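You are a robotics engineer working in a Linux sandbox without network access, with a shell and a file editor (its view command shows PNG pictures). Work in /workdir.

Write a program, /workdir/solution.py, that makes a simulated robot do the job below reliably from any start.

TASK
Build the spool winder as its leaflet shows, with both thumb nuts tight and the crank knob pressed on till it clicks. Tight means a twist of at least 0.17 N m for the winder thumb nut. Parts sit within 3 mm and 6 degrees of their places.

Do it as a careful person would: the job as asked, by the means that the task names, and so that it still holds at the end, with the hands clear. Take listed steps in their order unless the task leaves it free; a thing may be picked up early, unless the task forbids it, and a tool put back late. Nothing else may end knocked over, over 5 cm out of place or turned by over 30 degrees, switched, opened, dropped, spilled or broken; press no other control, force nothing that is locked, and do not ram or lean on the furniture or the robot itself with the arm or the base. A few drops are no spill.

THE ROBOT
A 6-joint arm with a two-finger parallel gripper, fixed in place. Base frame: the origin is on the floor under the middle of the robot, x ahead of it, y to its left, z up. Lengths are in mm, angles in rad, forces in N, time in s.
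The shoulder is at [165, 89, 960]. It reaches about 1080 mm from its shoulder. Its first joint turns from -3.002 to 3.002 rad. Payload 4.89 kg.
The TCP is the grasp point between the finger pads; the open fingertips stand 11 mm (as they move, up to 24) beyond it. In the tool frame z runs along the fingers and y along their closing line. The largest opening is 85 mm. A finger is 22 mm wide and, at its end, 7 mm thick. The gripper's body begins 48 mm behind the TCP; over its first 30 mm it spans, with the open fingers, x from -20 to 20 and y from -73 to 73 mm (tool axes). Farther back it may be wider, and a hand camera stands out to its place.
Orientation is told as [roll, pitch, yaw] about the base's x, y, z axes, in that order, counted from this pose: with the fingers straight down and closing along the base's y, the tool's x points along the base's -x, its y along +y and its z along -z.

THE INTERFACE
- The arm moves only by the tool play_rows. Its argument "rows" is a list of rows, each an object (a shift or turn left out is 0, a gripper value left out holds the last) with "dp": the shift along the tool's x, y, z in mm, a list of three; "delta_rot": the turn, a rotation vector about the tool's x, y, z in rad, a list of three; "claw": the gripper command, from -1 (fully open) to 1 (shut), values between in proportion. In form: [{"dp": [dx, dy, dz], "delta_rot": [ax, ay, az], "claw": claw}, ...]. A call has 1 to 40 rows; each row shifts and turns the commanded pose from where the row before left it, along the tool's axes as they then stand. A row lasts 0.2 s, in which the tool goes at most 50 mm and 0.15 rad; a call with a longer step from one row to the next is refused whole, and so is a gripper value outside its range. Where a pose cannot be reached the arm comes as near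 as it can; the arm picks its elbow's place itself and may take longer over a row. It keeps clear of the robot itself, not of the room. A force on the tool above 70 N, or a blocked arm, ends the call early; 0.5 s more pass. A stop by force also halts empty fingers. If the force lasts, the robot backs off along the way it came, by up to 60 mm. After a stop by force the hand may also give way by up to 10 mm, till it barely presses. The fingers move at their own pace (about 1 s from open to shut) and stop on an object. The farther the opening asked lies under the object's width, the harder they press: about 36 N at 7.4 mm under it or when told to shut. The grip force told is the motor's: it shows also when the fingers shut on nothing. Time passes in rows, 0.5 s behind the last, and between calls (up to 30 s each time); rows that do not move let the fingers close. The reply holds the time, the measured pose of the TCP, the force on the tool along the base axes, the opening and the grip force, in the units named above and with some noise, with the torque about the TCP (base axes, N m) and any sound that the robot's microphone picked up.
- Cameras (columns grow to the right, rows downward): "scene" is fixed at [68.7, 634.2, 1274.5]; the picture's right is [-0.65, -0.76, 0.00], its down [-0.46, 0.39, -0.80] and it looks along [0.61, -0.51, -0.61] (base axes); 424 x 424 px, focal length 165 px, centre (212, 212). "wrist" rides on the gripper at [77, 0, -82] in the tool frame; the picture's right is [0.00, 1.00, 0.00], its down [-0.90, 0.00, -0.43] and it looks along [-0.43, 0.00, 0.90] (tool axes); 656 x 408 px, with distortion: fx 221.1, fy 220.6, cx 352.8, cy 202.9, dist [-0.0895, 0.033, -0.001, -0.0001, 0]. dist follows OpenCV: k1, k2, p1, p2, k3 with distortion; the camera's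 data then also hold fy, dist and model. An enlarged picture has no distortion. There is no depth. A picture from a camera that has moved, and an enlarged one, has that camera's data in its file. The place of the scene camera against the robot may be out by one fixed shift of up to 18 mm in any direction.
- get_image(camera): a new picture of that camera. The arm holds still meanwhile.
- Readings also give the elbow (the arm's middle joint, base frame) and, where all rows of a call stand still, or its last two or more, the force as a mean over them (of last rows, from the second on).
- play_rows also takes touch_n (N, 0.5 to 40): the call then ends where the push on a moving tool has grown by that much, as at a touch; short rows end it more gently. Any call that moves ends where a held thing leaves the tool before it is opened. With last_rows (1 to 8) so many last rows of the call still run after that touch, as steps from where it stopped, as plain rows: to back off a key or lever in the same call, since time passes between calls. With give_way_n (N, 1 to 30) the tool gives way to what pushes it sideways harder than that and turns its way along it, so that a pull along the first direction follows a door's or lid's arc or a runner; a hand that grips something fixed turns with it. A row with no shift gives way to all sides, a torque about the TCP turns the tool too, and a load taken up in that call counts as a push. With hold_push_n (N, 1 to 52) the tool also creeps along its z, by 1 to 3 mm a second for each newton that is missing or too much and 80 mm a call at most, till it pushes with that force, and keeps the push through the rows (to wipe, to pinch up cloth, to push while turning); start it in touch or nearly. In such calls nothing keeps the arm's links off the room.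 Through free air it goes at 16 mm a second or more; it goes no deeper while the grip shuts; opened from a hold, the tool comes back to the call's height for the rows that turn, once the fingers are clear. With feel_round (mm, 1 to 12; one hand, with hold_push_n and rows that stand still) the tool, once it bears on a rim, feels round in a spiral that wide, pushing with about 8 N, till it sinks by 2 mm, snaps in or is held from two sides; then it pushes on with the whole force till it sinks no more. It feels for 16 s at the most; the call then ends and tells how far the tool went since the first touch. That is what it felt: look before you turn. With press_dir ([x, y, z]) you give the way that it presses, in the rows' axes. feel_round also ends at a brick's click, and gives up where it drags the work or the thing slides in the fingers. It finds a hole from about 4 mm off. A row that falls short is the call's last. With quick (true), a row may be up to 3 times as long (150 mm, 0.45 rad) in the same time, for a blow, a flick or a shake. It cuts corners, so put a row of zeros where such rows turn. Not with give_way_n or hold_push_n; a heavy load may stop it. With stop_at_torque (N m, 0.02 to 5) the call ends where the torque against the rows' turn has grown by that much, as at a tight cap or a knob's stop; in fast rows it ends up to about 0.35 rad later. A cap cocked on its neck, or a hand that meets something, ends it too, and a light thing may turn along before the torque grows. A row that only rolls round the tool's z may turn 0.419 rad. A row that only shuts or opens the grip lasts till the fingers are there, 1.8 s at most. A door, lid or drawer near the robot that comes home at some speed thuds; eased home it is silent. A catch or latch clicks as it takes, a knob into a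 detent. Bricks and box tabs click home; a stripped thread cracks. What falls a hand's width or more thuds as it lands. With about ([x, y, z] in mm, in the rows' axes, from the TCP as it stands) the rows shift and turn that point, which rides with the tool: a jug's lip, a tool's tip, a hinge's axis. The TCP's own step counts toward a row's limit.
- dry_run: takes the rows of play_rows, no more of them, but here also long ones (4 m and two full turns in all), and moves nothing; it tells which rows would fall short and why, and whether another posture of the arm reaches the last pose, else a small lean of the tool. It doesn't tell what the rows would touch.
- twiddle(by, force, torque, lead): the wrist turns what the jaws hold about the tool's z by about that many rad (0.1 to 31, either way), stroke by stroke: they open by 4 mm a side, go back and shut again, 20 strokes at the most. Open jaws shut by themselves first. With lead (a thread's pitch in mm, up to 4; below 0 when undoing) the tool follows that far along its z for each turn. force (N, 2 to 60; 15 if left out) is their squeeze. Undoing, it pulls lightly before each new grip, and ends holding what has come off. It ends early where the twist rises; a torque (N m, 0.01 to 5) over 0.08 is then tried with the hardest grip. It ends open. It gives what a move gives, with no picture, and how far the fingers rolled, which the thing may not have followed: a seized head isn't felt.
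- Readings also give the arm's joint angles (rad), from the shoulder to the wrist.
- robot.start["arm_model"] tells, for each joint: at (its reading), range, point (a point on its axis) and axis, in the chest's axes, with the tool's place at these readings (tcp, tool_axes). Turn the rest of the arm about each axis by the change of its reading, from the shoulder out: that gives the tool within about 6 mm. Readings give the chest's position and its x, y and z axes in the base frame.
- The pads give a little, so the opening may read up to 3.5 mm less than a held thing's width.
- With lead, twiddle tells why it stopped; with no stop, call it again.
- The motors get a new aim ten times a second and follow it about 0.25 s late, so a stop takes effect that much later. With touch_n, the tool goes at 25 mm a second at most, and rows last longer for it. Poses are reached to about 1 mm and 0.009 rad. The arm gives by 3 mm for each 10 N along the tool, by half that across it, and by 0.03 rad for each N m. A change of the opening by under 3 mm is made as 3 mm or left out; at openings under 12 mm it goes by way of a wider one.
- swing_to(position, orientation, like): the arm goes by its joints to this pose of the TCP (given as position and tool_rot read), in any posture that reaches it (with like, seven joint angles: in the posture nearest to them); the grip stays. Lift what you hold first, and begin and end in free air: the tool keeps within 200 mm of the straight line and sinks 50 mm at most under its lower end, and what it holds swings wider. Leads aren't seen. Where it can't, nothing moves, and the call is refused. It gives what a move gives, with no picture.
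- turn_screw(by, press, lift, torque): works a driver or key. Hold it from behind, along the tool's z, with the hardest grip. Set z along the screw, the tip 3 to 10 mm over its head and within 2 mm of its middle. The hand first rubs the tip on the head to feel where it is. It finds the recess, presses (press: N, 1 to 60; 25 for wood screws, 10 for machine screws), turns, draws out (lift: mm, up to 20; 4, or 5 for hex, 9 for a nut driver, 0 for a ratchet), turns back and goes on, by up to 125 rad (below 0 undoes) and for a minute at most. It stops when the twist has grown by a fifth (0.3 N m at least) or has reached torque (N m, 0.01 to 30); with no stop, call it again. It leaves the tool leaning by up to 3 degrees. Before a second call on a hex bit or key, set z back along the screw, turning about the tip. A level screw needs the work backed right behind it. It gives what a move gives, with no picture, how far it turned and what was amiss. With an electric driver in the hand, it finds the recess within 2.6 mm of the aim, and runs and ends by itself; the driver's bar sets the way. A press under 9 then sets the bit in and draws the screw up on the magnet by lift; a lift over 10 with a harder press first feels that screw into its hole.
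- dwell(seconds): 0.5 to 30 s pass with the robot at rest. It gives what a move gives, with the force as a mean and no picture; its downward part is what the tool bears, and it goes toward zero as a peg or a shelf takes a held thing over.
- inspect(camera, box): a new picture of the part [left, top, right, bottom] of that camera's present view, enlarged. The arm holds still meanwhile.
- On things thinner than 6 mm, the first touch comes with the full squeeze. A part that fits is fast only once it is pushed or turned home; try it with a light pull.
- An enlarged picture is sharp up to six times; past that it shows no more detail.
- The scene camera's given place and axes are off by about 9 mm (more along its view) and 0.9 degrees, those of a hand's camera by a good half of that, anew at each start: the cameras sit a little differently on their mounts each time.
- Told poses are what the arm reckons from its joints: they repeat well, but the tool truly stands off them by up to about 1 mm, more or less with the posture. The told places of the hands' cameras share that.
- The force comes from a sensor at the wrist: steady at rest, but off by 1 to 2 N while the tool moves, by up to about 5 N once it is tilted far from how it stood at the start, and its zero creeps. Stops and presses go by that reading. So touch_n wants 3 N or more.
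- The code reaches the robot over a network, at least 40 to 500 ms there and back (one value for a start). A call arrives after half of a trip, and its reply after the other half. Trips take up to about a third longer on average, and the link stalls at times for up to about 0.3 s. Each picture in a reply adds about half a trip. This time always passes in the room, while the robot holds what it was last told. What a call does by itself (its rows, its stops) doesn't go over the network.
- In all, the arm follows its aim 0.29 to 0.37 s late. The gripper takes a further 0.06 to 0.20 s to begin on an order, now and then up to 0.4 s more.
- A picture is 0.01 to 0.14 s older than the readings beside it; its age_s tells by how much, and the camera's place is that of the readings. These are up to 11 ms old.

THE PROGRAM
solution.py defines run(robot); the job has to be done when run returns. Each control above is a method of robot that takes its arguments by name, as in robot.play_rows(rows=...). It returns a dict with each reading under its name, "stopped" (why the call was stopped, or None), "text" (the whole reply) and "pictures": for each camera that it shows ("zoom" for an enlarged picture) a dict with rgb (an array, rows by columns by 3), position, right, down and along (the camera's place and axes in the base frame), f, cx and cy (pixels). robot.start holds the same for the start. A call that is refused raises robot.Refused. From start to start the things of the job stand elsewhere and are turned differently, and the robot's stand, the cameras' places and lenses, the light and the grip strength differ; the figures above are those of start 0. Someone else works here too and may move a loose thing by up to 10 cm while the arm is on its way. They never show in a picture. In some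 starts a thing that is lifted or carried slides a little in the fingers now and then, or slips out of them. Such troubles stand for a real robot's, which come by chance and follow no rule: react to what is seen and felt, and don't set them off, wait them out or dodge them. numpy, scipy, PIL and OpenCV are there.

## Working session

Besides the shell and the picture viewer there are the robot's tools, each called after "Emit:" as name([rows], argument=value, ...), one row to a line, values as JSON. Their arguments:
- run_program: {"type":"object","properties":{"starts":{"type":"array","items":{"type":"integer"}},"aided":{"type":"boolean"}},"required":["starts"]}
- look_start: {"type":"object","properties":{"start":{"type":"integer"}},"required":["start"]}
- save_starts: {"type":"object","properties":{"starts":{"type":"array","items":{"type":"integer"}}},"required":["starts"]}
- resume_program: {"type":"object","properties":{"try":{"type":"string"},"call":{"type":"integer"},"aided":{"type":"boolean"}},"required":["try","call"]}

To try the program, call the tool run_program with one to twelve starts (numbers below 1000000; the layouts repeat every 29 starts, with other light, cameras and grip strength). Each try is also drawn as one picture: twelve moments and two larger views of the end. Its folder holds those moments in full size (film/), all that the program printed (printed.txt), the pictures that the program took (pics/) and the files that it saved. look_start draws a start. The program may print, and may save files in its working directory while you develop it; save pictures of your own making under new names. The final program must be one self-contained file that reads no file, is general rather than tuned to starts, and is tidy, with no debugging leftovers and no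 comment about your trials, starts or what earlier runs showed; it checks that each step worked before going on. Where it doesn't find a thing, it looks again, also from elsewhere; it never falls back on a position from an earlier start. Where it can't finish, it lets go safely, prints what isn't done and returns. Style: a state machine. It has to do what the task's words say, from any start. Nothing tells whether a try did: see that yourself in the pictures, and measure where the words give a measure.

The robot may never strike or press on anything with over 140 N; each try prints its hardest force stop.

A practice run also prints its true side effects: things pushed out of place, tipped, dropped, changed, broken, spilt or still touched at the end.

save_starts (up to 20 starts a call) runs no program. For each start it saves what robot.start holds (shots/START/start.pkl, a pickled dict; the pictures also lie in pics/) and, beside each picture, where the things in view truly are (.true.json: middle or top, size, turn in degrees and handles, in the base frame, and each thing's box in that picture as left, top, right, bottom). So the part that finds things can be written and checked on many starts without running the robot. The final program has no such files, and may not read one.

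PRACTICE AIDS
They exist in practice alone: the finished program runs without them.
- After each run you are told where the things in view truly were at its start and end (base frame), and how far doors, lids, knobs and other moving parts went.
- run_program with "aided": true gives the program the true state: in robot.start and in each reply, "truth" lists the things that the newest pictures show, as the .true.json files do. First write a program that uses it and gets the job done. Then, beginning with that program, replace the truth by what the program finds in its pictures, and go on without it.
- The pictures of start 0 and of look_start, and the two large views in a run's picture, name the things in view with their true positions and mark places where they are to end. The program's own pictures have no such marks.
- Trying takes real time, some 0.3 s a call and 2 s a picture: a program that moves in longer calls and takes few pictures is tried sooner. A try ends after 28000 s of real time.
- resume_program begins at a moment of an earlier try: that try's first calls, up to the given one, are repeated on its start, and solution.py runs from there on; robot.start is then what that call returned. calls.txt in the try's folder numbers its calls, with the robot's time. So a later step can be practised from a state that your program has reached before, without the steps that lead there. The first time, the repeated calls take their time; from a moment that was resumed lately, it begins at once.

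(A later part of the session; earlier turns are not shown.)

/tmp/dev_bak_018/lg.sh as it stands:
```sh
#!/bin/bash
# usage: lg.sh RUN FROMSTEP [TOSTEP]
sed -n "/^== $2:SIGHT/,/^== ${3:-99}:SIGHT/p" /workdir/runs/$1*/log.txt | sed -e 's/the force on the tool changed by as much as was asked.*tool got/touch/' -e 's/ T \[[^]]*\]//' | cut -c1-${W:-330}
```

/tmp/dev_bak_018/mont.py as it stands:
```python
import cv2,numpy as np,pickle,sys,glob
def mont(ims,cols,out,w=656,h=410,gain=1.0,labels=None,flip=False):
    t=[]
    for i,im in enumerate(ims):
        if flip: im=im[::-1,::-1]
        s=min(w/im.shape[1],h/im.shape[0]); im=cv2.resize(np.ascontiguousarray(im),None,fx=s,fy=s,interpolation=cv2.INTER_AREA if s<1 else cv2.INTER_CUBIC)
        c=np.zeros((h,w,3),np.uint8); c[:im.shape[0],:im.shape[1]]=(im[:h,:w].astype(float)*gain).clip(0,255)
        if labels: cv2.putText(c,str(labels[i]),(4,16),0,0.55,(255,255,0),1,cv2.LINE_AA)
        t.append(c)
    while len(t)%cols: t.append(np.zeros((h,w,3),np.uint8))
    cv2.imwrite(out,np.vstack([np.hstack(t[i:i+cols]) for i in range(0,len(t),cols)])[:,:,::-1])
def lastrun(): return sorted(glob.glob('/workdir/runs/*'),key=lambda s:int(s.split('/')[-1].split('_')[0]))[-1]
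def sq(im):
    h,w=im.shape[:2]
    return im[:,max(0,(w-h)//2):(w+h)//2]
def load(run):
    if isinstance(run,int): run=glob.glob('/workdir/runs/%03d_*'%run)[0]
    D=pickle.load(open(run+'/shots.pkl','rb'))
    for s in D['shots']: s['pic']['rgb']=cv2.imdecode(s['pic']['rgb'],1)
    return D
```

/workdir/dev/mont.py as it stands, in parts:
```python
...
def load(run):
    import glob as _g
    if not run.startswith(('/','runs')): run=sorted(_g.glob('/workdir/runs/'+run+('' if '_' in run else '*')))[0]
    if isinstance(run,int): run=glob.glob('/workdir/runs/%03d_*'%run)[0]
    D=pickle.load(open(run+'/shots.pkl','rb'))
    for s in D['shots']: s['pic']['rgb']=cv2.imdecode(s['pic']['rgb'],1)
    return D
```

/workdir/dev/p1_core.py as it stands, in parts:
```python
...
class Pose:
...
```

```bash
cd /workdir; cat dev/p6_find.py dev/p7_gauge.py
```

```text
# ----------------------------------------------------------------------------- finding the parts

STOCK = {AXLE: 4, SPACER: 2, CRANK_GEAR: 1, DOUBLE_GEAR: 1, IDLER_GEAR: 1, SPINDLE_GEAR: 1, PILLAR: 2, BRIDGE: 1,
         NUT: 2, CRANK: 1, HUB: 1, POST: 1, KNOB: 1, ROLLER: 1}
SEARCHED_X, SEARCHED_Y = (-510.0, 500.0), (-228.0, 310.0)


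def lookalikes(kind):
    return (PILLAR, KNOB) if kind in (PILLAR, KNOB) else (kind,)


def attitudes(kind, tilts, count):
    """Rotations with the part's axis at these tilts, each in that many directions."""
    spins = np.arange(24) * np.pi / 12 if kind.spin > np.pi else [0.0]
    for tilt in tilts:
        if kind.reversible and tilt > np.pi / 2:
            continue
        ways = 1 if np.sin(tilt) < 0.01 else count
        for way in range(ways // 2 if kind.reversible and tilt == np.pi / 2 else ways):
            for spin in spins:
                yield turn(heading(2 * np.pi * way / ways) * tilt) @ turn(UP * spin)


class Survey:
    """Finds the missing parts roughly in a set of pictures of the table.

    Parts of the fallen kinds may rest any way up, and on top of other things. Where earlier
    pictures from the same places are given, such parts are looked for in what has changed.
    """

    def __init__(self, world, pictures, fallen, earlier=()):
        self.world, self.pictures, self.kit, self.fallen = world, pictures, world.kit, fallen
        self.earlier, self.terrain = dict(zip(pictures, earlier)), world.terrain()

    def known_solids(self):
        return [part.pose.apply(corners) for part in self.world.parts for corners in part.kind.bulk.corners]

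    def levels(self, kind, points):
        return np.rint(self.terrain.levels(points)) if kind in self.fallen else self.world.ground(points)

    def views_of(self, point):
        """The pictures that show this point, the best first."""
        def border(picture):
            pixel = picture.project(point)
            return np.minimum(pixel, picture.size - pixel).min() / picture.scale_at(point)

        ranked = sorted(self.pictures, key=lambda p: -min(border(p), 50.0) - 40.0 * unit(p.camera.p - point)[2])
        return ranked[:1] + [picture for picture in ranked[1:3] if border(picture) > 12.0]

    def regions(self, picture, colour):
        """The masks' regions of this colour that no known thing explains."""
        scale = picture.f / (picture.camera.p[2] - self.kit.p[2])
        known = self.known_solids()
        if colour == "black":
            value = picture.smooth.max(2)
            ground = cv2.morphologyEx(value, cv2.MORPH_CLOSE, np.ones((int(45 * scale),) * 2, np.uint8))
            mask = (value < 0.55 * ground) & (value - picture.smooth.min(2) < 0.45 * value)
            known.append(self.kit.apply(RACK.vertices))
        else:
            mask = likeness(picture.smooth, colour) > 0.5
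        mask = (mask & ~picture.covered(known, 1.0)).astype(np.uint8)
        for operation, size in ((cv2.MORPH_CLOSE, 3.0), (cv2.MORPH_OPEN, 7.0)):
            disc = cv2.getStructuringElement(cv2.MORPH_ELLIPSE, (int(size * scale) | 1,) * 2)
            mask = cv2.morphologyEx(mask, operation, disc)
        return blobs(mask, 60 * scale ** 2)

    def changes(self, picture):
        """The mask of the pixels near which the picture differs from the earlier one, known parts aside."""
        if picture not in self.earlier:
            return np.ones(picture.size[::-1], np.uint8)
        before, scale = self.earlier[picture], picture.f / (picture.camera.p[2] - self.kit.p[2])
        pixels = np.stack(np.meshgrid(*map(np.arange, picture.size)), -1)
        old = sample(before.smooth, before.project(picture.on_level(pixels, self.kit.p[2] + BOARD)))
        slack, least, near = (np.ones((int(size * scale) | 1,) * 2, np.uint8) for size in (5.0, 2.5, 26.0))
        change = np.maximum(picture.smooth - cv2.dilate(old, slack), cv2.erode(old, slack) - picture.smooth) / (old + 30.0)
        mask = (change.max(2) > 0.12) & ~picture.covered(self.known_solids(), 2.0)
        return cv2.dilate(cv2.morphologyEx(mask.astype(np.uint8), cv2.MORPH_OPEN, least), near)

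    def searched(self, points):
        local = self.kit.inverse().apply(points)
        return ((local[..., 0] > SEARCHED_X[0]) & (local[..., 0] < SEARCHED_X[1])
                & (local[..., 1] > SEARCHED_Y[0]) & (local[..., 1] < SEARCHED_Y[1])
                & np.any([picture.contains(picture.project(points)) for picture in self.pictures], axis=0))

    def resting_poses(self, kind, point, reach):
        """The ways that the part may stand, lie or lean on the board's edge about here."""
        grounds = self.levels(kind, [point] + [point + reach * heading(a) for a in np.arange(8) * np.pi / 4])
        levels, counts = np.unique(grounds, return_counts=True)
        turns = [*attitudes(kind, (0.0,), 1)]
        if kind.lies:
            turns += attitudes(kind, (np.pi / 2,), max(12, 2 * int(0.8 * kind.radius)))
        if kind in self.fallen and kind.radius < 55.0:
            turns += attitudes(kind, (0.9, 1.3, 1.9, 2.3, np.pi), 4 if kind.spin > np.pi else 12)
        if kind.spin < np.pi and np.ptp(grounds) > 1.0:
            turns += attitudes(kind, (min(0.6, 7.0 / kind.radius),), 4)
        return [rest_on(kind, self.kit.R @ R, vec(*point[:2], level)) for R in turns
                for level in levels[np.argsort(-counts)[:3]]]

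    def carried(self, kind, pose):
        """Whether the part at this pose rests on something, neither floating nor sunk."""
        points = pose.apply(kind.points)
        return -5.0 < (points[:, 2] - self.levels(kind, points)).min() < 3.0

    def fit_near(self, kind, point):
        """The best resting pose of the part with its centre about here."""
        pictures, reach = self.views_of(point), 7.0 + 0.3 * kind.radius
        blockers = self.world.blockers(point)[1:]
        maps = edge_maps(pictures, kind.shape.colour, point, kind.radius + reach)
        ranked = search(kind.shape, self.resting_poses(kind, point, kind.radius), grid(span(reach, 0.6), span(reach, 0.6), [0]), maps)
        ranked.sort(key=lambda item: not self.carried(kind, item[1]))
        fits = [refine(kind.shape, pose, pictures, (2, 2, 0.3, 0.03, 0.03, 0.15), pivot=kind.centre, blockers=blockers)
                for _, pose in ranked[:4]]
        return max(fits, key=lambda fit: fit.quality)

    def by_colour(self, kinds):
        """Fits of these kinds of one colour to the regions of that colour."""
        regions, found, seen = [], [], []
        for picture in self.pictures:
            for pixels in self.regions(picture, kinds[0].shape.colour):
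                flat = picture.on_level(pixels, self.kit.p[2] - 8.0)
                if kinds[0] in self.fallen:
                    flat = picture.on_level(pixels, self.terrain.hit(picture.camera.p, flat.mean(0))[2])
                regions.append((picture.contains(pixels).all(), flat))
        for _, flat in sorted(regions, key=lambda region: (not region[0], -len(region[1]))):
            middle, extent = flat.mean(0), np.ptp(flat, axis=0).max()
            if self.searched(middle) and all(norm(middle - other) > 0.4 * size for other, size in seen):
                seen.append((middle, extent))
                found += [(kind, self.fit_near(kind, middle)) for kind in kinds
                          if 0.6 * kind.radius < extent < 2.6 * kind.radius + 8.0]
        return found

    def by_outline(self, kind):
        """Fits of a part that only its edges tell from what lies under it."""
        size = 40.0 + min(kind.radius, 25.0)
        cells = self.kit.apply(grid(np.arange(*SEARCHED_X, size) + size / 2, np.arange(*SEARCHED_Y, size) + size / 2, [BOARD]))
        shifts = grid(span(size / 2 + 1, 0.7), span(size / 2 + 1, 0.7), [0]) @ self.kit.R.T
        views, hints = [self.views_of(cell)[0] for cell in cells], []
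        for picture in self.pictures:
            maps, changes = [EdgeMaps(picture, kind.shape.colour, self.kit.p)], self.changes(picture)
            for cell in (cell for cell, view in zip(cells, views) if view is picture):
                changed = sample(changes, picture.project(cell + shifts + UP * 10.0)[None])[0] > 0
                free = shifts[self.vacant(cell + shifts) & changed]
                if len(free):
                    hints.append(search(kind.shape, self.resting_poses(kind, cell, 0.7 * size), free, maps)[0])
        hints.sort(key=lambda hint: -hint[0])
        fits = [self.fit_near(kind, pose.apply(kind.centre)) for _, pose in hints[:16]]
        return [(kind, Fit(fit.pose, fit.quality - self.doubt(kind, fit.pose), fit.share)) for fit in fits]

    def doubt(self, kind, pose):
        """What fitted as well in the earlier pictures, or does so when shifted aside, is no part."""
        views = self.views_of(pose.apply(kind.centre))
        if self.earlier:
            return judge(kind.shape, pose, [self.earlier[view] for view in views]).quality
        ways = [self.kit.R @ heading(k * np.pi / 2) for k in range(4)] + [pose.axis, -pose.axis] * (pose.tilt > 1.0)
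        return 0.7 * max(judge(kind.shape, pose.shifted(1.8 * kind.radius * way), views).quality for way in ways)

    def vacant(self, points):
        """Which of the points lie neither on a known part nor on the plate's lettering."""
        x, y, _ = self.kit.inverse().apply(points).T
        free = self.searched(points)
        if self.earlier:
            return free
        free &= ~((x > 10.0) & (x < 130.0) & (y > -52.0) & (y < -22.0))
        for part in self.world.parts:
            local = part.pose.apply(part.kind.points) @ self.kit.R - self.kit.p @ self.kit.R
            free &= ~((x > local[:, 0].min() - 2) & (x < local[:, 0].max() + 2) & (y > local[:, 1].min() - 2) & (y < local[:, 1].max() + 2))
        return free

    def adopt(self, found, least, doubted):
        """Takes the best fits as parts, as many of each look as the kit holds."""
        for kind, fit in sorted(found, key=lambda item: -item[1].quality):
            part = Part(kind, fit.pose, fallen=kind in self.fallen)
            if (fit.quality > least and self.lacks(kind) and not any(other.overlaps(part) for other in self.world.parts)
                    and not any(other.kind in lookalikes(kind) and norm(other.centre - part.centre) < 8.0 for other in doubted)):
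                self.world.parts.append(part)
                LOG("adopt", kind.name, "%.2f" % fit.quality, self.kit.inverse().apply(part.centre).round(), "tilt %.0f" % np.degrees(part.pose.tilt)) if self.fallen else None

    def cloths(self):
        """The height of the cloths, as heaps over the large orange and teal patches."""
        cover = np.zeros(Terrain.SIZE, np.uint8)
        known = self.known_solids()
        for picture in self.pictures:
            hue = np.maximum(likeness(picture.smooth, "rust"), likeness(picture.smooth, "teal")) > 0.5
            rows, columns = np.nonzero(hue & ~picture.covered(known, 4.0))
            local = self.kit.inverse().apply(picture.on_level(np.column_stack([columns, rows]), self.kit.p[2] - 10.0))
            local = local[(np.abs(local[:, 0] - np.mean(BOARD_X)) > np.ptp(BOARD_X) / 2 + 10.0) | (local[:, 1] > BOARD_Y[1] + 10.0)]
            cells = np.clip(np.rint(local[:, :2] - Terrain.CORNER).astype(int), 0, np.array(Terrain.SIZE[::-1]) - 1)
            cover[cells[:, 1], cells[:, 0]] = 1
        cover = cv2.morphologyEx(cover, cv2.MORPH_CLOSE, np.ones((5, 5), np.uint8))
        cover = cv2.morphologyEx(cover, cv2.MORPH_OPEN, np.ones((11, 11), np.uint8))
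        return TABLE + np.minimum(2.0 * cv2.distanceTransform(cover, cv2.DIST_L2, 3), 75.0)

    def lacks(self, kind):
        alike = lookalikes(kind)
        return sum(part.kind in alike for part in self.world.parts) < sum(map(STOCK.get, alike))

    def run(self, doubted):
        for kinds in ([CRANK_GEAR, CRANK], [DOUBLE_GEAR], [IDLER_GEAR], [SPINDLE_GEAR], [NUT], [ROLLER], [PILLAR, KNOB],
                      [POST], [BRIDGE]):
            if any(map(self.lacks, kinds)):
                self.adopt(self.by_colour([*filter(self.lacks, kinds)]), 0.15, doubted)
        for kind in filter(self.lacks, (HUB, SPACER, AXLE) + (PILLAR, KNOB) * bool(self.earlier)):
            self.adopt(self.by_outline(kind), 0.2, doubted)


# ----------------------------------------------------------------------------- measuring the parts

def best_of(fits):
    return max(fits, key=lambda fit: fit.quality)


def polish(kind, pose, pictures, blockers, spreads=(3.0, 3.0, 3.0, 0.15, 0.15, 0.15)):
    """Fits a part's whole pose, with the turn of its square where it has one."""
    reaches = (3.5,) * int(kind.radius > 25.0) + (2.0, 1.2, 0.7, 0.5)
    fit = refine(kind.shape, pose, pictures, spreads, pivot=kind.centre, reaches=reaches, blockers=blockers)
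    if 0.0 < kind.spin < np.pi:
        fit = best_of(judge(kind.shape, fit.pose.spun(a), pictures, blockers) for a in np.arange(0.0, kind.spin, 0.08))
        fit = refine(kind.shape, fit.pose, pictures, spreads, pivot=kind.centre, reaches=reaches[-3:], blockers=blockers)
    return fit


def flipped(kind, pose):
    return pose @ Pose(UP * kind.height, turn([0.0, np.pi, 0.0]))


def tidied(kind, pose, kit):
    """The same pose, stood upright if it nearly is; a round part gets a level y axis."""
    if kind.reversible and pose.axis[2] < 0:
        pose = flipped(kind, pose)
    centre = pose.apply(kind.centre)
    if pose.tilt < min(0.045, 1.0 / kind.radius):
        R = turn(swing_between(pose.axis, UP)) @ pose.R if kind.spin else kit.R
    elif kind.spin:
        R = pose.R
    else:
        level = unit(np.cross(UP, pose.axis) + 1e-9 * kit.R[:, 1])
        R = np.column_stack([np.cross(level, pose.axis), level, pose.axis])
    return Pose(centre - R @ kind.centre, R)


class Gauge:
    """Measures loose, held and placed parts in close pictures."""

    def __init__(self, pilot):
        self.pilot, self.world, self.eye, self.arm = pilot, pilot.world, pilot.eye, pilot.arm

    def candidates(self, kind, part, pictures, thorough):
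        """Fits of a part of this kind about where the part was last seen, the best first."""
        point, blockers = part.centre, self.world.blockers(part.centre, part)
        turns = [part.pose.R, flipped(kind, part.pose).R][:1 if kind.reversible else 2]
        if thorough and kind.spin > np.pi:
            turns += attitudes(kind, (0.0, 0.3, np.pi / 2, 2.7), 6)
        elif thorough:
            turns += attitudes(kind, np.arange(13) * np.pi / 12, 20)
        reach, rise = (14.0, 21.0) if thorough and part.fallen else (8.0, 9.0 if thorough else 4.0)
        maps = edge_maps(pictures, kind.shape.colour, point, kind.radius + max(10.0, rise))
        ranked = search(kind.shape, [Pose(point - R @ kind.centre, R) for R in turns],
                        grid(span(reach, 0.7), span(reach, 0.7), span(rise, 1.0 + part.fallen / 2)), maps)
        starts = []
        for _, pose in ranked:
            if len(starts) < 6 and all(norm(rotvec_of(pose.R @ other.R.T)) > 0.4 if kind.spin > np.pi
                                       else angle_between(pose.axis, other.axis) > 0.4 for other in starts):
                starts.append(pose)
        return sorted((polish(kind, pose, pictures, blockers) for pose in starts), key=lambda fit: -fit.quality)

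    def identify(self, part, pictures, kinds, thorough):
        """The best kind and fit for the part, and its lead over any reading that differs from it."""
        terrain = self.world.terrain(part)
        found = [(kind, fit) for kind in kinds for fit in self.candidates(kind, part, pictures, thorough)]
        for kind, fit in found:
            if terrain.gaps(fit.pose.apply(kind.points), terrain.TIGHT).min() > 4.0:
                fit.quality *= 0.75
        kind, fit = max(found, key=lambda item: item[1].quality)
        period = np.pi if kind.reversible else 2 * np.pi
        rivals = [other.quality for other_kind, other in found if other_kind is not kind
                  or abs(wrap(angle_between(other.pose.axis, fit.pose.axis), period)) > 0.25]
        return kind, fit, fit.quality - max(rivals, default=0.0)

    def locate(self, part):
        """Measures a loose part, and tells it from its lookalike. Returns whether it is there."""
        terrain, pictures = self.world.terrain(), []
        radius = min(part.kind.radius + (22.0 if part.fallen else 10.0), 170.0)
        least = 0.42 if part.kind.shape.colour in (None, "white") else 0.27
        for count, thorough in ((2, False), (0, True), (1, False), (0, True), (1, False), (0, True)):
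            if count:
                pictures += self.pilot.study(part.centre, radius, count, terrain, pictures)
            kind, fit, lead = self.identify(part, pictures, lookalikes(part.kind), thorough)
            LOG("locate", kind.name, len(pictures), thorough, "q %.2f lead %.2f tilt %.0f" % (fit.quality, lead, np.degrees(fit.pose.tilt)))
            if fit.quality > max(least + 0.08, 0.0 if thorough else 0.44) and lead > (0.15 if thorough else 0.12) * fit.quality:
                break
            if thorough and fit.quality < (least if len(pictures) == 4 else 0.7 * least):
                return False
        part.kind, part.pose = kind, tidied(kind, fit.pose, self.world.kit)
        part.measured, part.fallen = True, False
        return True

    def last_look(self, part):
        """Whether the part still lies where it was measured; takes up a small difference."""
        kind = part.kind
        picture = self.eye.close_up(part.centre, kind.radius + 4.0)
        fit = refine(kind.shape, part.pose, [picture], (0.7, 0.7, 0.2, 0, 0, 0), blockers=self.world.blockers(part.centre, part))
        LOG("last look q %.2f share %.2f" % (fit.quality, fit.share), (fit.pose.p - part.pose.p).round(2))
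        if fit.share < 0.25:
            return True
        if fit.quality < 0.22 or norm(fit.pose.p - part.pose.p) > 2.0:
            return False
        part.pose = fit.pose
        return True

    def in_hand(self, kind, held, grip):
        """The held part's pose in the tool frame, as far as a picture shows that it has changed.

        The part may have slid out along the fingers, sunk, or swung between the pads.
        """
        tool = self.arm.pose
        pose, pivot = tool @ held, held.inverse().apply(grip)
        picture = self.eye.close_up(pose.apply(kind.centre), min(kind.radius + 8.0, 80.0))
        spreads = (1.0, 0.4, 1.0, 0.01, 0.025, 0.06 if kind.spin else 0.0)

        def fits(shifts, swings):
            for shift in shifts:
                for swing in swings:
                    guess = pose.turned(tool.R[:, 1] * swing, tool.apply(grip)).shifted(shift)
                    fit = refine(kind.shape, guess, [picture], spreads, axes=tool.R, pivot=pivot)
                    astray = (fit.pose.apply(pivot) - guess.apply(pivot)) @ unit(np.cross(tool.R[:, 1], UP))
                    fit.quality -= 0.004 * norm(shift) + 0.06 * bool(swing) + min(0.04 * astray ** 2, 0.08)
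                    yield fit

        ways = [-UP, tool.axis] if tool.axis[2] > -0.95 else [-UP]
        slides = [np.zeros(3)] + [way * length for way in ways for length in (2.5, 5.0, 7.5, 10.0, 13.0)]
        fit = best_of(fits(slides, [0.0]))
        if fit.quality < 0.35:
            fit = best_of([fit, *fits(slides, (-0.45, -0.3, -0.18, -0.08, 0.08, 0.18, 0.3, 0.45))])
        new = tool.inverse() @ fit.pose
        LOG("in hand q %.2f share %.2f" % (fit.quality, fit.share), (new.apply(pivot) - grip).round(2), np.degrees(rotvec_of(new.R @ held.R.T)).round(1))
        return new if fit.quality > 0.22 else held

    def sight(self, shape, pose, top, part=None):
        """The pose of a peg or hole; top is the point of its shape on the axis, at a known height."""
        middle, terrain, pictures = pose.apply(top), self.world.terrain(), []
        blockers = self.world.blockers(middle, part)
        spins = np.arange(0.0, part.kind.spin, 0.07) if part and part.kind.spin else [0.0]
        radius = 26.0 + (0.6 * part.kind.peg_offset if part else 0.0)
        for count in (2, 1, 1):
            pictures += self.pilot.study(middle - UP * 6.0, radius, count, terrain, pictures, slant=0.45)
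            maps = edge_maps(pictures, shape.colour, middle, radius + 4.0)
            ranked = search(shape, [pose.spun(spin) for spin in spins], grid(span(8, 0.5), span(8, 0.5), [0]), maps, blockers)
            fit = best_of(refine(shape, guess, pictures, (2, 2, 0.3, 0.015, 0.015, 0.1), pivot=top, blockers=blockers)
                          for guess in [pose] + [guess for _, guess in ranked[:3]])
            LOG("sight q %.2f" % fit.quality, (fit.pose.apply(top) - middle).round(2), "spin %.0f" % np.degrees(rotvec_of(fit.pose.R @ pose.R.T)[2]))
            if fit.quality > 0.35:
                return fit.pose
        raise Setback("the peg or hole for the part is not seen where it should be")

    def on_seat(self, part, seat, reach):
        """The fit of a part that was put on this seat, within reach of it and wherever along its peg it stands."""
        kind, terrain, pictures = part.kind, self.world.terrain(), []
        point, blockers = seat.apply(kind.centre), self.world.blockers(seat.p, part)
        for count in (2, 1):
            pictures += self.pilot.study(point + UP * 4.0, kind.radius + reach + 7.0, count, terrain, pictures, slant=0.7)
            maps = edge_maps(pictures, kind.shape.colour, point, kind.radius + reach + 17.0)
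            shifts = grid(span(reach, 0.6), span(reach, 0.6), np.arange(-3, 20, 0.6))
            _, start = search(kind.shape, [seat], shifts, maps, blockers)[0]
            fit = best_of(polish(kind, pose, pictures, blockers, (2, 2, 3, 0.05, 0.05, 0.1)) for pose in (seat, start))
            LOG("on seat q %.2f" % fit.quality, (self.world.kit.R.T @ (fit.pose.p - seat.p)).round(2), "tilt %.1f" % np.degrees(fit.pose.tilt))
            if fit.quality > 0.35:
                break
        return fit
```

```bash
cd /workdir; cat dev/p4_parts.py dev/p5_world.py; cat dev/ov.py
```

```text
# ----------------------------------------------------------------------------- the parts

@dataclass(eq=False)
class Kind:
    """A kind of part. The pads take it by the cylinder of this width between the two heights."""
    name: str
    shape: Shape
    width: float
    zone: tuple
    spin: float = 0.0            # the period of its looks about its axis; 0 when it is round
    reversible: bool = False     # either end may point up
    teeth: tuple = ()            # (tip radius, bottom, top) of each ring of teeth
    peg_offset: float = 0.0      # how far along x the peg on its top stands from its axis

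    def __post_init__(self):
        self.bulk = Shape()
        self.bulk.solids, self.bulk.corners = list(self.shape.solids), list(self.shape.corners)
        for radius, bottom, top in self.teeth:
            self.bulk.turned([(radius, bottom), (radius, top)], rims=())
        corners = self.bulk.vertices
        self.height = corners[:, 2].max()
        self.centre = (corners.min(0) + corners.max(0)) / 2
        self.radius = np.linalg.norm(corners - self.centre, axis=1).max()
        self.points = np.vstack([corners, self.shape.samples[::2, :3]])
        self.stands = self.height < 3.0 * self.width or self.radius > 100.0 or bool(self.teeth)
        self.lies = self.radius < 25.0 or not self.stands
        self.peg = vec(self.peg_offset, 0.0, self.height)


def gear_shape(colour, root, shaft):
    return Shape(colour).turned([(root, 0), (root, 10.5), (10, 10.5), (10, shaft)], rims=(1, 2, 3))


def with_square(shape, z):
    side = (-6.25, 6.25)
    return shape.block(side, side, (z, z + 12.9)).block(side, side, (z + 12.9, z + 15.4), taper=1.3)


def bridge_shape():
    shape = Shape("teal", spacing=2.5).block((-149.9, 149.9), (-18.9, 18.9), (0, 9.8))
    for place, radius in zip(STUDS + AXLE_HOLES, (3.45, 3.45, 10.6, 4.5, 4.5, 10.6)):
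        shape.bore(radius, 0, 9.8, at=place[:2])
    return shape


def crank_shape():
    shape = Shape("orange").turned([(13, 0), (13, 12)]).block((10, CRANK_ARM), (-8, 8), (0, 11.3))
    shape.turned([(8, 0), (8, 11.3)], at=(CRANK_ARM, 0), rims=())
    shape.turned([(4, 11.3), (4, 27), (3, 28)], at=(CRANK_ARM, 0), kind=METAL)
    for k in range(4):
        side, along = 6.5 * heading(k * np.pi / 2), 6.5 * heading((k + 1) * np.pi / 2)
        shape.line(side - along + UP * 12, side + along + UP * 12, side, HOLE)
    return shape


CRANK_ARM = 36.0
AXLE = Kind("axle", Shape().turned([(2.8, 0), (4, 1.2), (4, 52.6), (2.7, 53.8)]), 8, (2, 52), reversible=True)
SPACER = Kind("spacer", Shape("white").turned([(9, 0), (9, 11.7)]).bore(4.6, 0, 11.7), 18, (0, 11.7), reversible=True)
CRANK_GEAR = Kind("crank gear", with_square(gear_shape("orange", 35.3, 44.3), 44.3), 20, (10.5, 44),
                  spin=np.pi / 2, teeth=((42, 0, 10.5),))
DOUBLE_GEAR = Kind("double gear", Shape("blue").turned(
    [(14.2, 0), (14.2, 12), (32.2, 12), (32.2, 22.5), (9.9, 22.5), (9.9, 32.3)], rims=(3, 4, 5)).bore(4.25, 0, 32.3),
    20, (22.5, 32.3), teeth=((21, 0, 12), (39, 12, 22.5)))
IDLER_GEAR = Kind("idler gear", gear_shape("yellow", 17.3, 20.4).bore(4.25, 0, 20.4), 20, (10.5, 20.4),
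                  teeth=((24, 0, 10.5),))
SPINDLE_GEAR = Kind("spindle gear", with_square(gear_shape("green", 17.3, 32.1), 32.1), 20, (10.5, 32),
                    spin=np.pi / 2, teeth=((24, 0, 10.5),))
PILLAR = Kind("pillar", Shape("black").turned([(8.9, 0), (8.9, 33.7)]).bore(3.3, 0, 33.7), 18, (0, 33.7), reversible=True)
BRIDGE = Kind("bridge", bridge_shape(), 38, (0, 9.8), spin=2 * np.pi)
NUT = Kind("thumb nut", Shape("red").turned([(7, 0), (7, 4)], rims=(0,), kind=METAL)
           .turned([(11.85, 4), (11.85, 14)]).bore(3.6, 0, 14), 24, (4, 14))
CRANK = Kind("crank", crank_shape(), 26, (0, 12), spin=2 * np.pi, peg_offset=CRANK_ARM)
HUB = Kind("spool hub", Shape("white").turned(
    [(13.1, 0), (13.1, 20.5), (35.9, 20.5), (35.9, 24.5), (26, 24.5), (26, 50), (21.9, 61.6)], rims=(0, 2, 3, 4, 6)),
    52, (24.5, 50))
POST = Kind("guide post", Shape("purple").turned([(5, 0), (5, 11), (7.85, 11), (7.85, 97.3)], rims=(0, 2, 3))
            .turned([(3, 97.3), (3, 114.7), (2.2, 115.6)], rims=(0, 2), kind=METAL), 16, (11, 97))
KNOB = Kind("crank knob", Shape("black").turned([(9.8, 0), (9.8, 16.5), (10.85, 24.5), (8.6, 29.6)], rims=(0, 3))
            .bulge(10.85, 24.5).bore(4.25, 0), 20.5, (0, 26))
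ROLLER = Kind("guide roller", Shape("pink").turned(
    [(12.9, 0), (12.9, 4.5), (9, 6), (9, 10), (12.9, 11.5), (12.9, 16)], rims=(0, 1, 4, 5)).bore(3.4, 0, 16),
    26, (0, 16), reversible=True)


def rest_on(kind, R, place):
    """The part turned by R, its centre over the place and its lowest point at the place's height."""
    pose = Pose(place - R @ kind.centre, R)
    return pose.shifted(UP * (place[2] - pose.apply(kind.points)[:, 2].min()))


@dataclass(eq=False)
class Part:
    kind: Kind
    pose: Pose
    placed: bool = False
    measured: bool = False
    fallen: bool = False

    @property
    def centre(self):
        return self.pose.apply(self.kind.centre)

    def overlaps(self, other):
        return any(a.kind.bulk.reaches(a.pose.inverse().apply([b.centre]), 4.0) for a, b in ((self, other), (other, self)))


# ----------------------------------------------------------------------------- keeping clear

def box_points(x, y, z, spacing):
    """Points on the faces of a box."""
    axes = [np.linspace(low, high, int(np.ceil((high - low) / spacing)) + 1) for low, high in (x, y, z)]
    points = grid(*axes)
    return points[((points == points.min(0)) | (points == points.max(0))).any(1)]


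@lru_cache(maxsize=None)
def hand_points(opening):
    """Points on the fingers and on the rest of the hand, in the tool frame."""
    half, tip = opening / 2, fingertip(opening)
    finger = np.vstack([box_points((-11, 11), (half, half + 7.5), (tip - 38, tip), 3.7),
                        box_points((-8, 8), (half + 7.5, half + 15), (tip - 36, tip - 6), 4.0),
                        box_points((-19, 19), (half, half + 32), (tip - 60, tip - 38), 7.0)])
    link = box_points((-20, 20), (0, max(half + 32, 62)), (-90, -48), 8.0)
    barrel = [radius * heading(a) + UP * z for z in np.arange(-180, -89, 9) for a in np.arange(28) * np.pi / 14
              for radius in ((38.0,) if z < -90 else (20.0, 29.0, 38.0))]
    body = np.vstack([box_points((60, 94), (-12, 12), (-112, -81), 8.0), box_points((36, 60), (-12, 12), (-115, -95), 8.0),
                      box_points((-53, -29), (-15, 15), (-117, -82), 8.0), barrel])
    mirror = vec(1, -1, 1)
    return np.vstack([finger, finger * mirror]), np.vstack([link, link * mirror, body])


class Terrain:
    """The height of everything that the hand has to keep clear of, over a grid in the kit frame."""

    CORNER, SIZE = vec(-800.0, -450.0), (950, 1600)
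    TIGHT, ROOMY, WIDE, ARM = 1, 5, 20, 46

    def __init__(self, kit, kin, solids, cloths):
        self.back, self.kin, self.maps = kit.inverse(), kin, {}
        self.heights = np.maximum(np.full(self.SIZE, TABLE, np.float32), cloths)
        for corners in solids:
            local = self.back.apply(corners)
            cells = np.rint((cv2.convexHull(local[:, :2].astype(np.float32))[:, 0] - self.CORNER) * 16).astype(np.int32)
            low = np.clip(cells.min(0) // 16, 0, None)
            patch = self.heights[low[1]:max(cells[:, 1].max() // 16 + 2, 0), low[0]:max(cells[:, 0].max() // 16 + 2, 0)]
            if patch.size:
                mask = cv2.fillConvexPoly(np.zeros(patch.shape, np.uint8), cells - 16 * low, 1, shift=4)
                patch[mask > 0] = np.maximum(patch[mask > 0], local[:, 2].max())

    def gaps(self, points, margin):
        """How far each point stands above all that lies within the margin round it."""
        if margin not in self.maps:
            outline = cv2.MORPH_ELLIPSE if 1 < margin <= self.ROOMY else cv2.MORPH_RECT
            self.maps[margin] = cv2.dilate(self.heights, cv2.getStructuringElement(outline, (2 * margin + 1,) * 2))
        local = self.back.apply(points)
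        cells = np.clip(np.rint(local[:, :2] - self.CORNER).astype(int), 0, np.array(self.SIZE[::-1]) - 1)
        return local[:, 2] - self.maps[margin][cells[:, 1], cells[:, 0]]

    def levels(self, points):
        return np.asarray(points)[:, 2] - self.gaps(points, self.TIGHT)

    def hit(self, eye, point):
        """Where the sight line through the point first comes near something."""
        line = point + unit(point - eye) * np.arange(-110.0, 30.0)[:, None]
        return line[np.argmax(np.r_[self.gaps(line[:-1], self.TIGHT) < 8.0, True])]

    def hand_gap(self, tool, opening, margin):
        fingers, body = hand_points(round(opening))
        return min(self.gaps(tool.apply(fingers), margin).min(),
                   self.gaps(tool.apply(body), max(margin, self.ROOMY)).min() - 4.0)

    def arm_gap(self, tool):
        return self.gaps(self.kin.solve(tool)[2], self.ARM).min() - self.ARM

    def hides(self, point, eye, beyond):
        """The share of sight lines to a small patch round the point that something blocks."""
        sight = unit(eye - point)
        patch = point + grid(span(8, 4), span(8, 4), [0]) @ frame_along(sight).T
        lines = patch[:, None] + sight * np.arange(beyond, 150.0, 3.0)[:, None]
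        return float((self.gaps(lines.reshape(-1, 3), self.TIGHT).reshape(len(patch), -1).min(1) < 0).mean())


class World:
    """What is known of the kit, the parts and the things round them."""

    def __init__(self, kin, kit):
        self.kin, self.kit, self.parts = kin, kit, []
        self.cloths = np.full(Terrain.SIZE, BOARD + 62.0, np.float32)

    def terrain(self, *without):
        solids = [self.kit.apply(corners) for shape in (FIXTURES, SURROUNDINGS) for corners in shape.corners]
        solids += [part.pose.apply(corners) for part in self.parts if part not in without
                   for corners in part.kind.bulk.corners]
        return Terrain(self.kit, self.kin, solids, self.cloths)

    def ground(self, points):
        """The height of the plate, the board or the table under the points."""
        x, y, _ = self.kit.inverse().apply(points).T
        on = [(x > left) & (x < right) & (y > front) & (y < back)
              for (left, right), (front, back) in ((PLATE_X, PLATE_Y), (BOARD_X, BOARD_Y))]
        return self.kit.p[2] + np.select(on, (0.0, BOARD), TABLE)

    def follow_board(self, shift):
        """Takes up a small shift of the board, which slides on the table with all that stands on it."""
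        for part in self.parts:
            if self.ground([part.centre])[0] > self.kit.p[2] + BOARD - 1.0:
                part.pose = part.pose.shifted(shift)
        self.kit = self.kit.shifted(shift)

    def free_places(self, part, R, avoid):
        """Poses on the board where the part, turned by R, can rest with room round it, the handiest first."""
        terrain, rest = self.terrain(part), rest_on(part.kind, R, np.zeros(3))
        spots = self.kit.apply(grid(np.arange(-370, 380, 10), np.arange(-175, 120, 10), [BOARD]))
        outline = cv2.convexHull(rest.apply(part.kind.points)[:, :2].astype(np.float32))[:, 0]
        outline = np.column_stack([outline, np.zeros(len(outline))])[::len(outline) // 24 + 1]
        rim = outline / np.linalg.norm(outline, axis=1, keepdims=True)
        points = spots[:, None] + np.vstack([outline + 18.0 * rim, outline * 0.7, outline * 0.3])
        flat = terrain.gaps(points.reshape(-1, 3), terrain.WIDE).reshape(len(spots), -1).min(1) > -1.0
        under = (spots[:, None] + outline + 15.0 * rim).reshape(-1, 3)
        inside = self.ground(under).reshape(len(spots), -1).min(1) > spots[:, 2] - 1.0
        chosen = []
        for spot in sorted(spots[flat & inside], key=lambda spot: norm(spot - self.kit.p) + 0.5 * norm(spot - part.centre)):
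            if (len(chosen) < 3 and all(norm(spot - other) > 60.0 for other in chosen)
                    and all(norm(spot - other) > 100.0 + part.kind.radius for other in avoid)
                    and self.kin.solve(Pose(spot + UP * 40.0, tool_rotation(self.kin.azimuth(spot))))[0] > 40.0):
                chosen.append(spot)
        return [rest.shifted(spot) for spot in chosen]

    def blockers(self, point, without=None):
        """The shapes near this point that can hide something."""
        return [(FIXTURES, self.kit)] + [(part.kind.bulk, part.pose) for part in self.parts if part is not without
                                         and norm(part.centre - point) < part.kind.radius + 110.0]


class Pilot:
    """Takes the hand, with what it holds, from place to place above the terrain."""

    def __init__(self, arm, eye, world):
        self.arm, self.eye, self.world, self.kin = arm, eye, world, arm.kin

    def go(self, poses, **options):
        stopped = self.arm.follow(poses, **options)
        if stopped:
            raise Setback("the arm stopped on its way: " + stopped)

    def travel(self, goal, terrain, load=None, opening=None):
        """Rises as far as the way needs, goes round the first joint and sinks to the goal."""
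        openings = {self.arm.opening, opening or self.arm.opening}

        def lowest_safe(pose):
            gap = min(terrain.arm_gap(pose) - 20.0, *(terrain.hand_gap(pose, width, terrain.WIDE) for width in openings))
            if load is not None:
                gap = min(gap, terrain.gaps(pose.apply(load), terrain.WIDE).min())
            return pose.p[2] + max(0.0, 18.0 - gap)

        path = [self.arm.aim] + self.arm.arc(self.arm.aim, goal, step=25.0)
        levels = ndimage.maximum_filter1d([lowest_safe(pose) for pose in path], 5, mode="nearest")
        levels = np.minimum(np.maximum.accumulate(levels), np.maximum.accumulate(levels[::-1])[::-1])
        path = [pose.shifted(UP * (level - pose.p[2])) for pose, level in zip(path, levels)]
        if path[0].p[2] > self.arm.aim.p[2] + 2.0:
            self.go(self.arm.line(self.arm.aim, path[0], 20.0))
        path[0] = self.arm.aim
        way = [pose for a, b in zip(path, path[1:]) for pose in self.arm.line(a, b, 45.0, 0.14)]
        if path[-1].p[2] > goal.p[2] + 2.0:
            self.go(way, opening=opening)
            way, opening = self.arm.line(self.arm.aim, goal, 20.0), None
        self.go(way, opening=opening, rest=1)
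        self.arm.aim = self.arm.pose
        if norm(goal.p - self.arm.aim.p) > 4.0:
            self.arm.settle(goal)
        if norm(goal.p - self.arm.aim.p) > 4.0:
            raise Setback("the arm fell short of a pose")

    def can_look_from(self, tool, terrain):
        return (self.kin.allows(tool) and terrain.hand_gap(tool, MAX_OPENING, terrain.WIDE) > 15.0
                and terrain.arm_gap(tool) > 40.0)

    def look_from(self, point, yaw, slant, distance, terrain):
        """Takes the camera to the nearest thing to this view that the arm can reach."""
        azimuth = self.kin.azimuth(point)
        for share, more in ((1.0, 0.0), (1.0, 0.15), (1.0, 0.3), (0.5, 0.3), (0.5, 0.5), (0.0, 0.5), (0.0, 0.7)):
            for lean in (-0.25, 0.1):
                tool = self.eye.viewpoint(point, azimuth + share * wrap(yaw - azimuth), slant + more, distance,
                                          slant + more + lean)
                if self.can_look_from(tool, terrain):
                    return self.travel(tool, terrain, opening=MAX_OPENING)
        raise Setback("no place to look from")

    def study(self, point, radius, count, terrain, earlier=(), slant=0.6):
        """Close pictures of the ball round the point, from well separated and open sides."""
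        azimuth, views = self.kin.azimuth(point), []
        for side, steep, further in grid(span(2.4, 0.4), (slant - 0.3, slant, slant + 0.3), (0, 70, 140)):
            for lean in (-0.35, -0.05):
                tool = self.eye.viewpoint(point, azimuth + side, steep, 185.0 + radius + further, steep + lean)
                if self.can_look_from(tool, terrain):
                    camera = tool.apply(CAMERA_IN_TOOL.p)
                    cost = (0.12 * abs(side) + 0.8 * abs(steep - slant) + further / 300
                            + 1.5 * terrain.hides(point, camera, min(radius, 20.0)))
                    views.append((cost, unit(camera - point), tool))
                    break
        if not views:
            raise Setback("no place to look from")
        sights, pictures = [unit(picture.camera.p - point) for picture in earlier], []
        for _ in range(count):
            _, sight, tool = min(views, key=lambda view: view[0] + sum(
                3.0 * max(0.0, 0.8 - angle_between(view[1], other)) for other in sights))
            sights.append(sight)
            self.travel(tool, terrain, opening=MAX_OPENING)
            pictures.append(self.eye.close_up(point, radius))
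        return pictures
import sys; sys.path.insert(0,'/workdir/dev')
from mont import *
import time,glob
for _f in sorted(glob.glob('/workdir/dev/p[0-9a-z]_*.py')): exec(compile(open(_f).read(),_f,'exec'))
def pics_of(D,tag=None):
    m=Pose(*D['m'])
    return [Picture(s['pic'],m,D['gains'],s['op']) for s in D['shots'] if tag is None or s['tag']==tag]
def overlay(shape,pose,pic,k=2,blockers=(),crop=True,gain=1.2):
    im=cv2.resize((pic.rgb*gain).clip(0,255).astype(np.uint8),None,fx=k,fy=k,interpolation=cv2.INTER_CUBIC)
    if pose is not None:
      e=Edges(shape,pose,pic,blockers)
      for q,kind in zip(e.pixels,e.kinds):
        cv2.circle(im,tuple(int(v) for v in np.rint(((q+0.5)*k-0.5)*8)),12,[(0,255,0),(0,255,255),(255,255,0)][int(kind)],-1,cv2.LINE_AA,3)
    return sq(im) if crop else im
def ortho(pics,kit,z,x=(-520,520),y=(-260,320),k=1.6):
    xs=np.arange(x[0],x[1],1/k); ys=np.arange(y[1],y[0],-1/k)
    P=kit.apply(np.stack([*np.meshgrid(xs,ys),np.full((len(ys),len(xs)),z)],-1))
    out=np.zeros(P.shape,np.float32); best=np.full(P.shape[:2],-1e9)
    for p in pics:
        q=p.project(P); w=np.minimum(q,p.size-q).min(-1)/p.size[1]; m=(w>best)&(w>0)
        im=cv2.remap(p.rgb,q[...,0].astype(np.float32),q[...,1].astype(np.float32),cv2.INTER_CUBIC)
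        out[m]=im[m]; best[m]=w[m]
    return out.clip(0,255).astype(np.uint8)
def recal(D):
    kit=Pose(*D['kit'])
    sg=[(p,plate_holes_in(p,kit)) for p in pics_of(D,'calib')+pics_of(D,'tile') if p.contains(p.project(kit.apply(PLATE_HOLES)),10).sum()>=4]
    m,kit,r=adjust([s for s in sg if s[1] is not None],kit); D['m']=(m.p,m.R); D['kit']=(kit.p,kit.R); return D
def LOG(*a): print(*a)
def tagged(D,*tags):
    m=Pose(*D['m'])
    return [(s['tag'],Picture(s['pic'],m,D['gains'],s['op'])) for s in D['shots'] if any(s['tag']==t or (t.endswith(':') and s['tag'].startswith(t)) or (t.startswith(':') and s['tag'].endswith(t)) for t in tags)]
KINDS={k.name:k for k in STOCK}
def world_at(D,tag,nth=0,kin=None):
    st=[s for s in D['states'] if s[0]==tag][nth]
    w=World(kin,Pose(*D['kit'])); w.cloths=np.full(Terrain.SIZE,TABLE,np.float32); w.parts=[Part(KINDS[n],Pose(p,R),pl) for n,p,R,pl in st[2]]; return w
def view(run,*tags,cols=4,w=330,h=300,out='/tmp/v.png',crop=True):
    D=load(run); T=tagged(D,*tags)
    mont([(sq if crop else (lambda x:x))((p.rgb*1.15).clip(0,255).astype(np.uint8)) for t,p in T],cols,out,w,h,labels=[t for t,p in T]); print(len(T))
def last_state_pose(D,tag,kind):
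    return [Pose(p,R) for n,p,R,pl in [s for s in D['states'] if s[0]==tag][0][2] if n==kind.name]
```

```bash
cd /workdir; cat dev/lg.sh; W=130 dev/lg.sh 025_start7 2 3 | head -70; python3 - <<'E'
exec(open('/workdir/dev/ov.py').read())
for r in ['025_start7','025_start12','025_start16','025_start10']:
    D=load(r); kit=Pose(*D['kit']); print(r, kit.p.round(1))
E
```

```text
#!/bin/bash
# usage: lg.sh RUN FROMSTEP [TOSTEP]
sed -n "/^== $2:SIGHT/,/^== ${3:-99}:SIGHT/p" /workdir/runs/$1/log.txt | sed -e 's/the force on the tool changed by as much as was asked.*tool got/touch/' -e 's/ T \[[^]]*\]//' | cut -c1-${W:-330}
== 2:SIGHT axle call 121 clock 239.2 real 184
sight q 0.71 [-0.11  0.05 -0.21] spin -0
locate axle 2 False q 0.63 lead 0.63 tilt 0
plan axle cost 0.78 slant 10 lean 10 10  open 20.0 20.0 drop 0.0 
last look q 0.64 share 0.76 [ 0.06 -0.17  0.  ]
   grip F [ 0.7 -0.2  0.6] op 7.9 t 268.9 
DROP 2 axle [74. 18. 95.]
Setback in FIT: the arm stopped on its way: dropped
== 2:RECOVER axle call 141 clock 277.5 real 200
== 2:SEARCH axle call 143 clock 280.8 real 200
adopt axle 0.48 [179.  61.   3.] tilt 52
locate axle 2 False q 0.20 lead 0.20 tilt 53
locate axle 2 True q 0.40 lead 0.01 tilt 76
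locate axle 3 False q 0.20 lead 0.20 tilt 52
locate axle 3 True q 0.35 lead 0.06 tilt 77
locate axle 4 False q 0.19 lead 0.19 tilt 52
locate axle 4 True q 0.35 lead 0.01 tilt 76
No axle is seen where one was taken to be.
== 2:SEARCH axle call 163 clock 331.1 real 246
adopt axle 0.31 [185.  61.  -5.] tilt 75
locate axle 2 False q 0.27 lead 0.27 tilt 77
locate axle 2 True q 0.37 lead 0.06 tilt 80
locate axle 3 False q 0.30 lead 0.30 tilt 78
locate axle 3 True q 0.33 lead 0.02 tilt 47
locate axle 4 False q 0.31 lead 0.31 tilt 77
locate axle 4 True q 0.39 lead 0.10 tilt 76
No axle is seen where one was taken to be.
== 2:SEARCH axle call 204 clock 418.6 real 304
== 2:SURVEY axle call 204 clock 418.6 real 304
adopt axle 0.35 [470. 281.  -6.] tilt 50
survey 20
locate axle 2 False q 0.69 lead 0.69 tilt 0
plan axle cost 0.87 slant 20 lean 20 20  open 20.0 20.0 drop 0.0 
last look q 0.60 share 0.78 [0.02 0.1  0.03]
   grip F [-0.  -0.9  0.4] op 7.9 t 525.8 
in hand q 0.69 share 0.65 [ 0.12 -0.11 -0.19] [ 0.2 -0.5  0. ]
aim [-0.75  0.37 15.59]
   lower gap -0.3 F [ 2.7 -1.7  3. ] op 7.9 t 542.4 
   lower gap -0.5 F [ 1.1 -3.6 13.4] op 7.9 t 545.0 
on seat q 0.71 [ 0.04  0.37 -0.3 ] tilt 0.0
== 3:SIGHT axle call 264 clock 556.7 real 428
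025_start7 [391.6 585.  765.4]
025_start12 [391.7 534.6 764.8]
025_start16 [621.3 138.4 764.9]
025_start10 [441.1 536.2 765.1]
```

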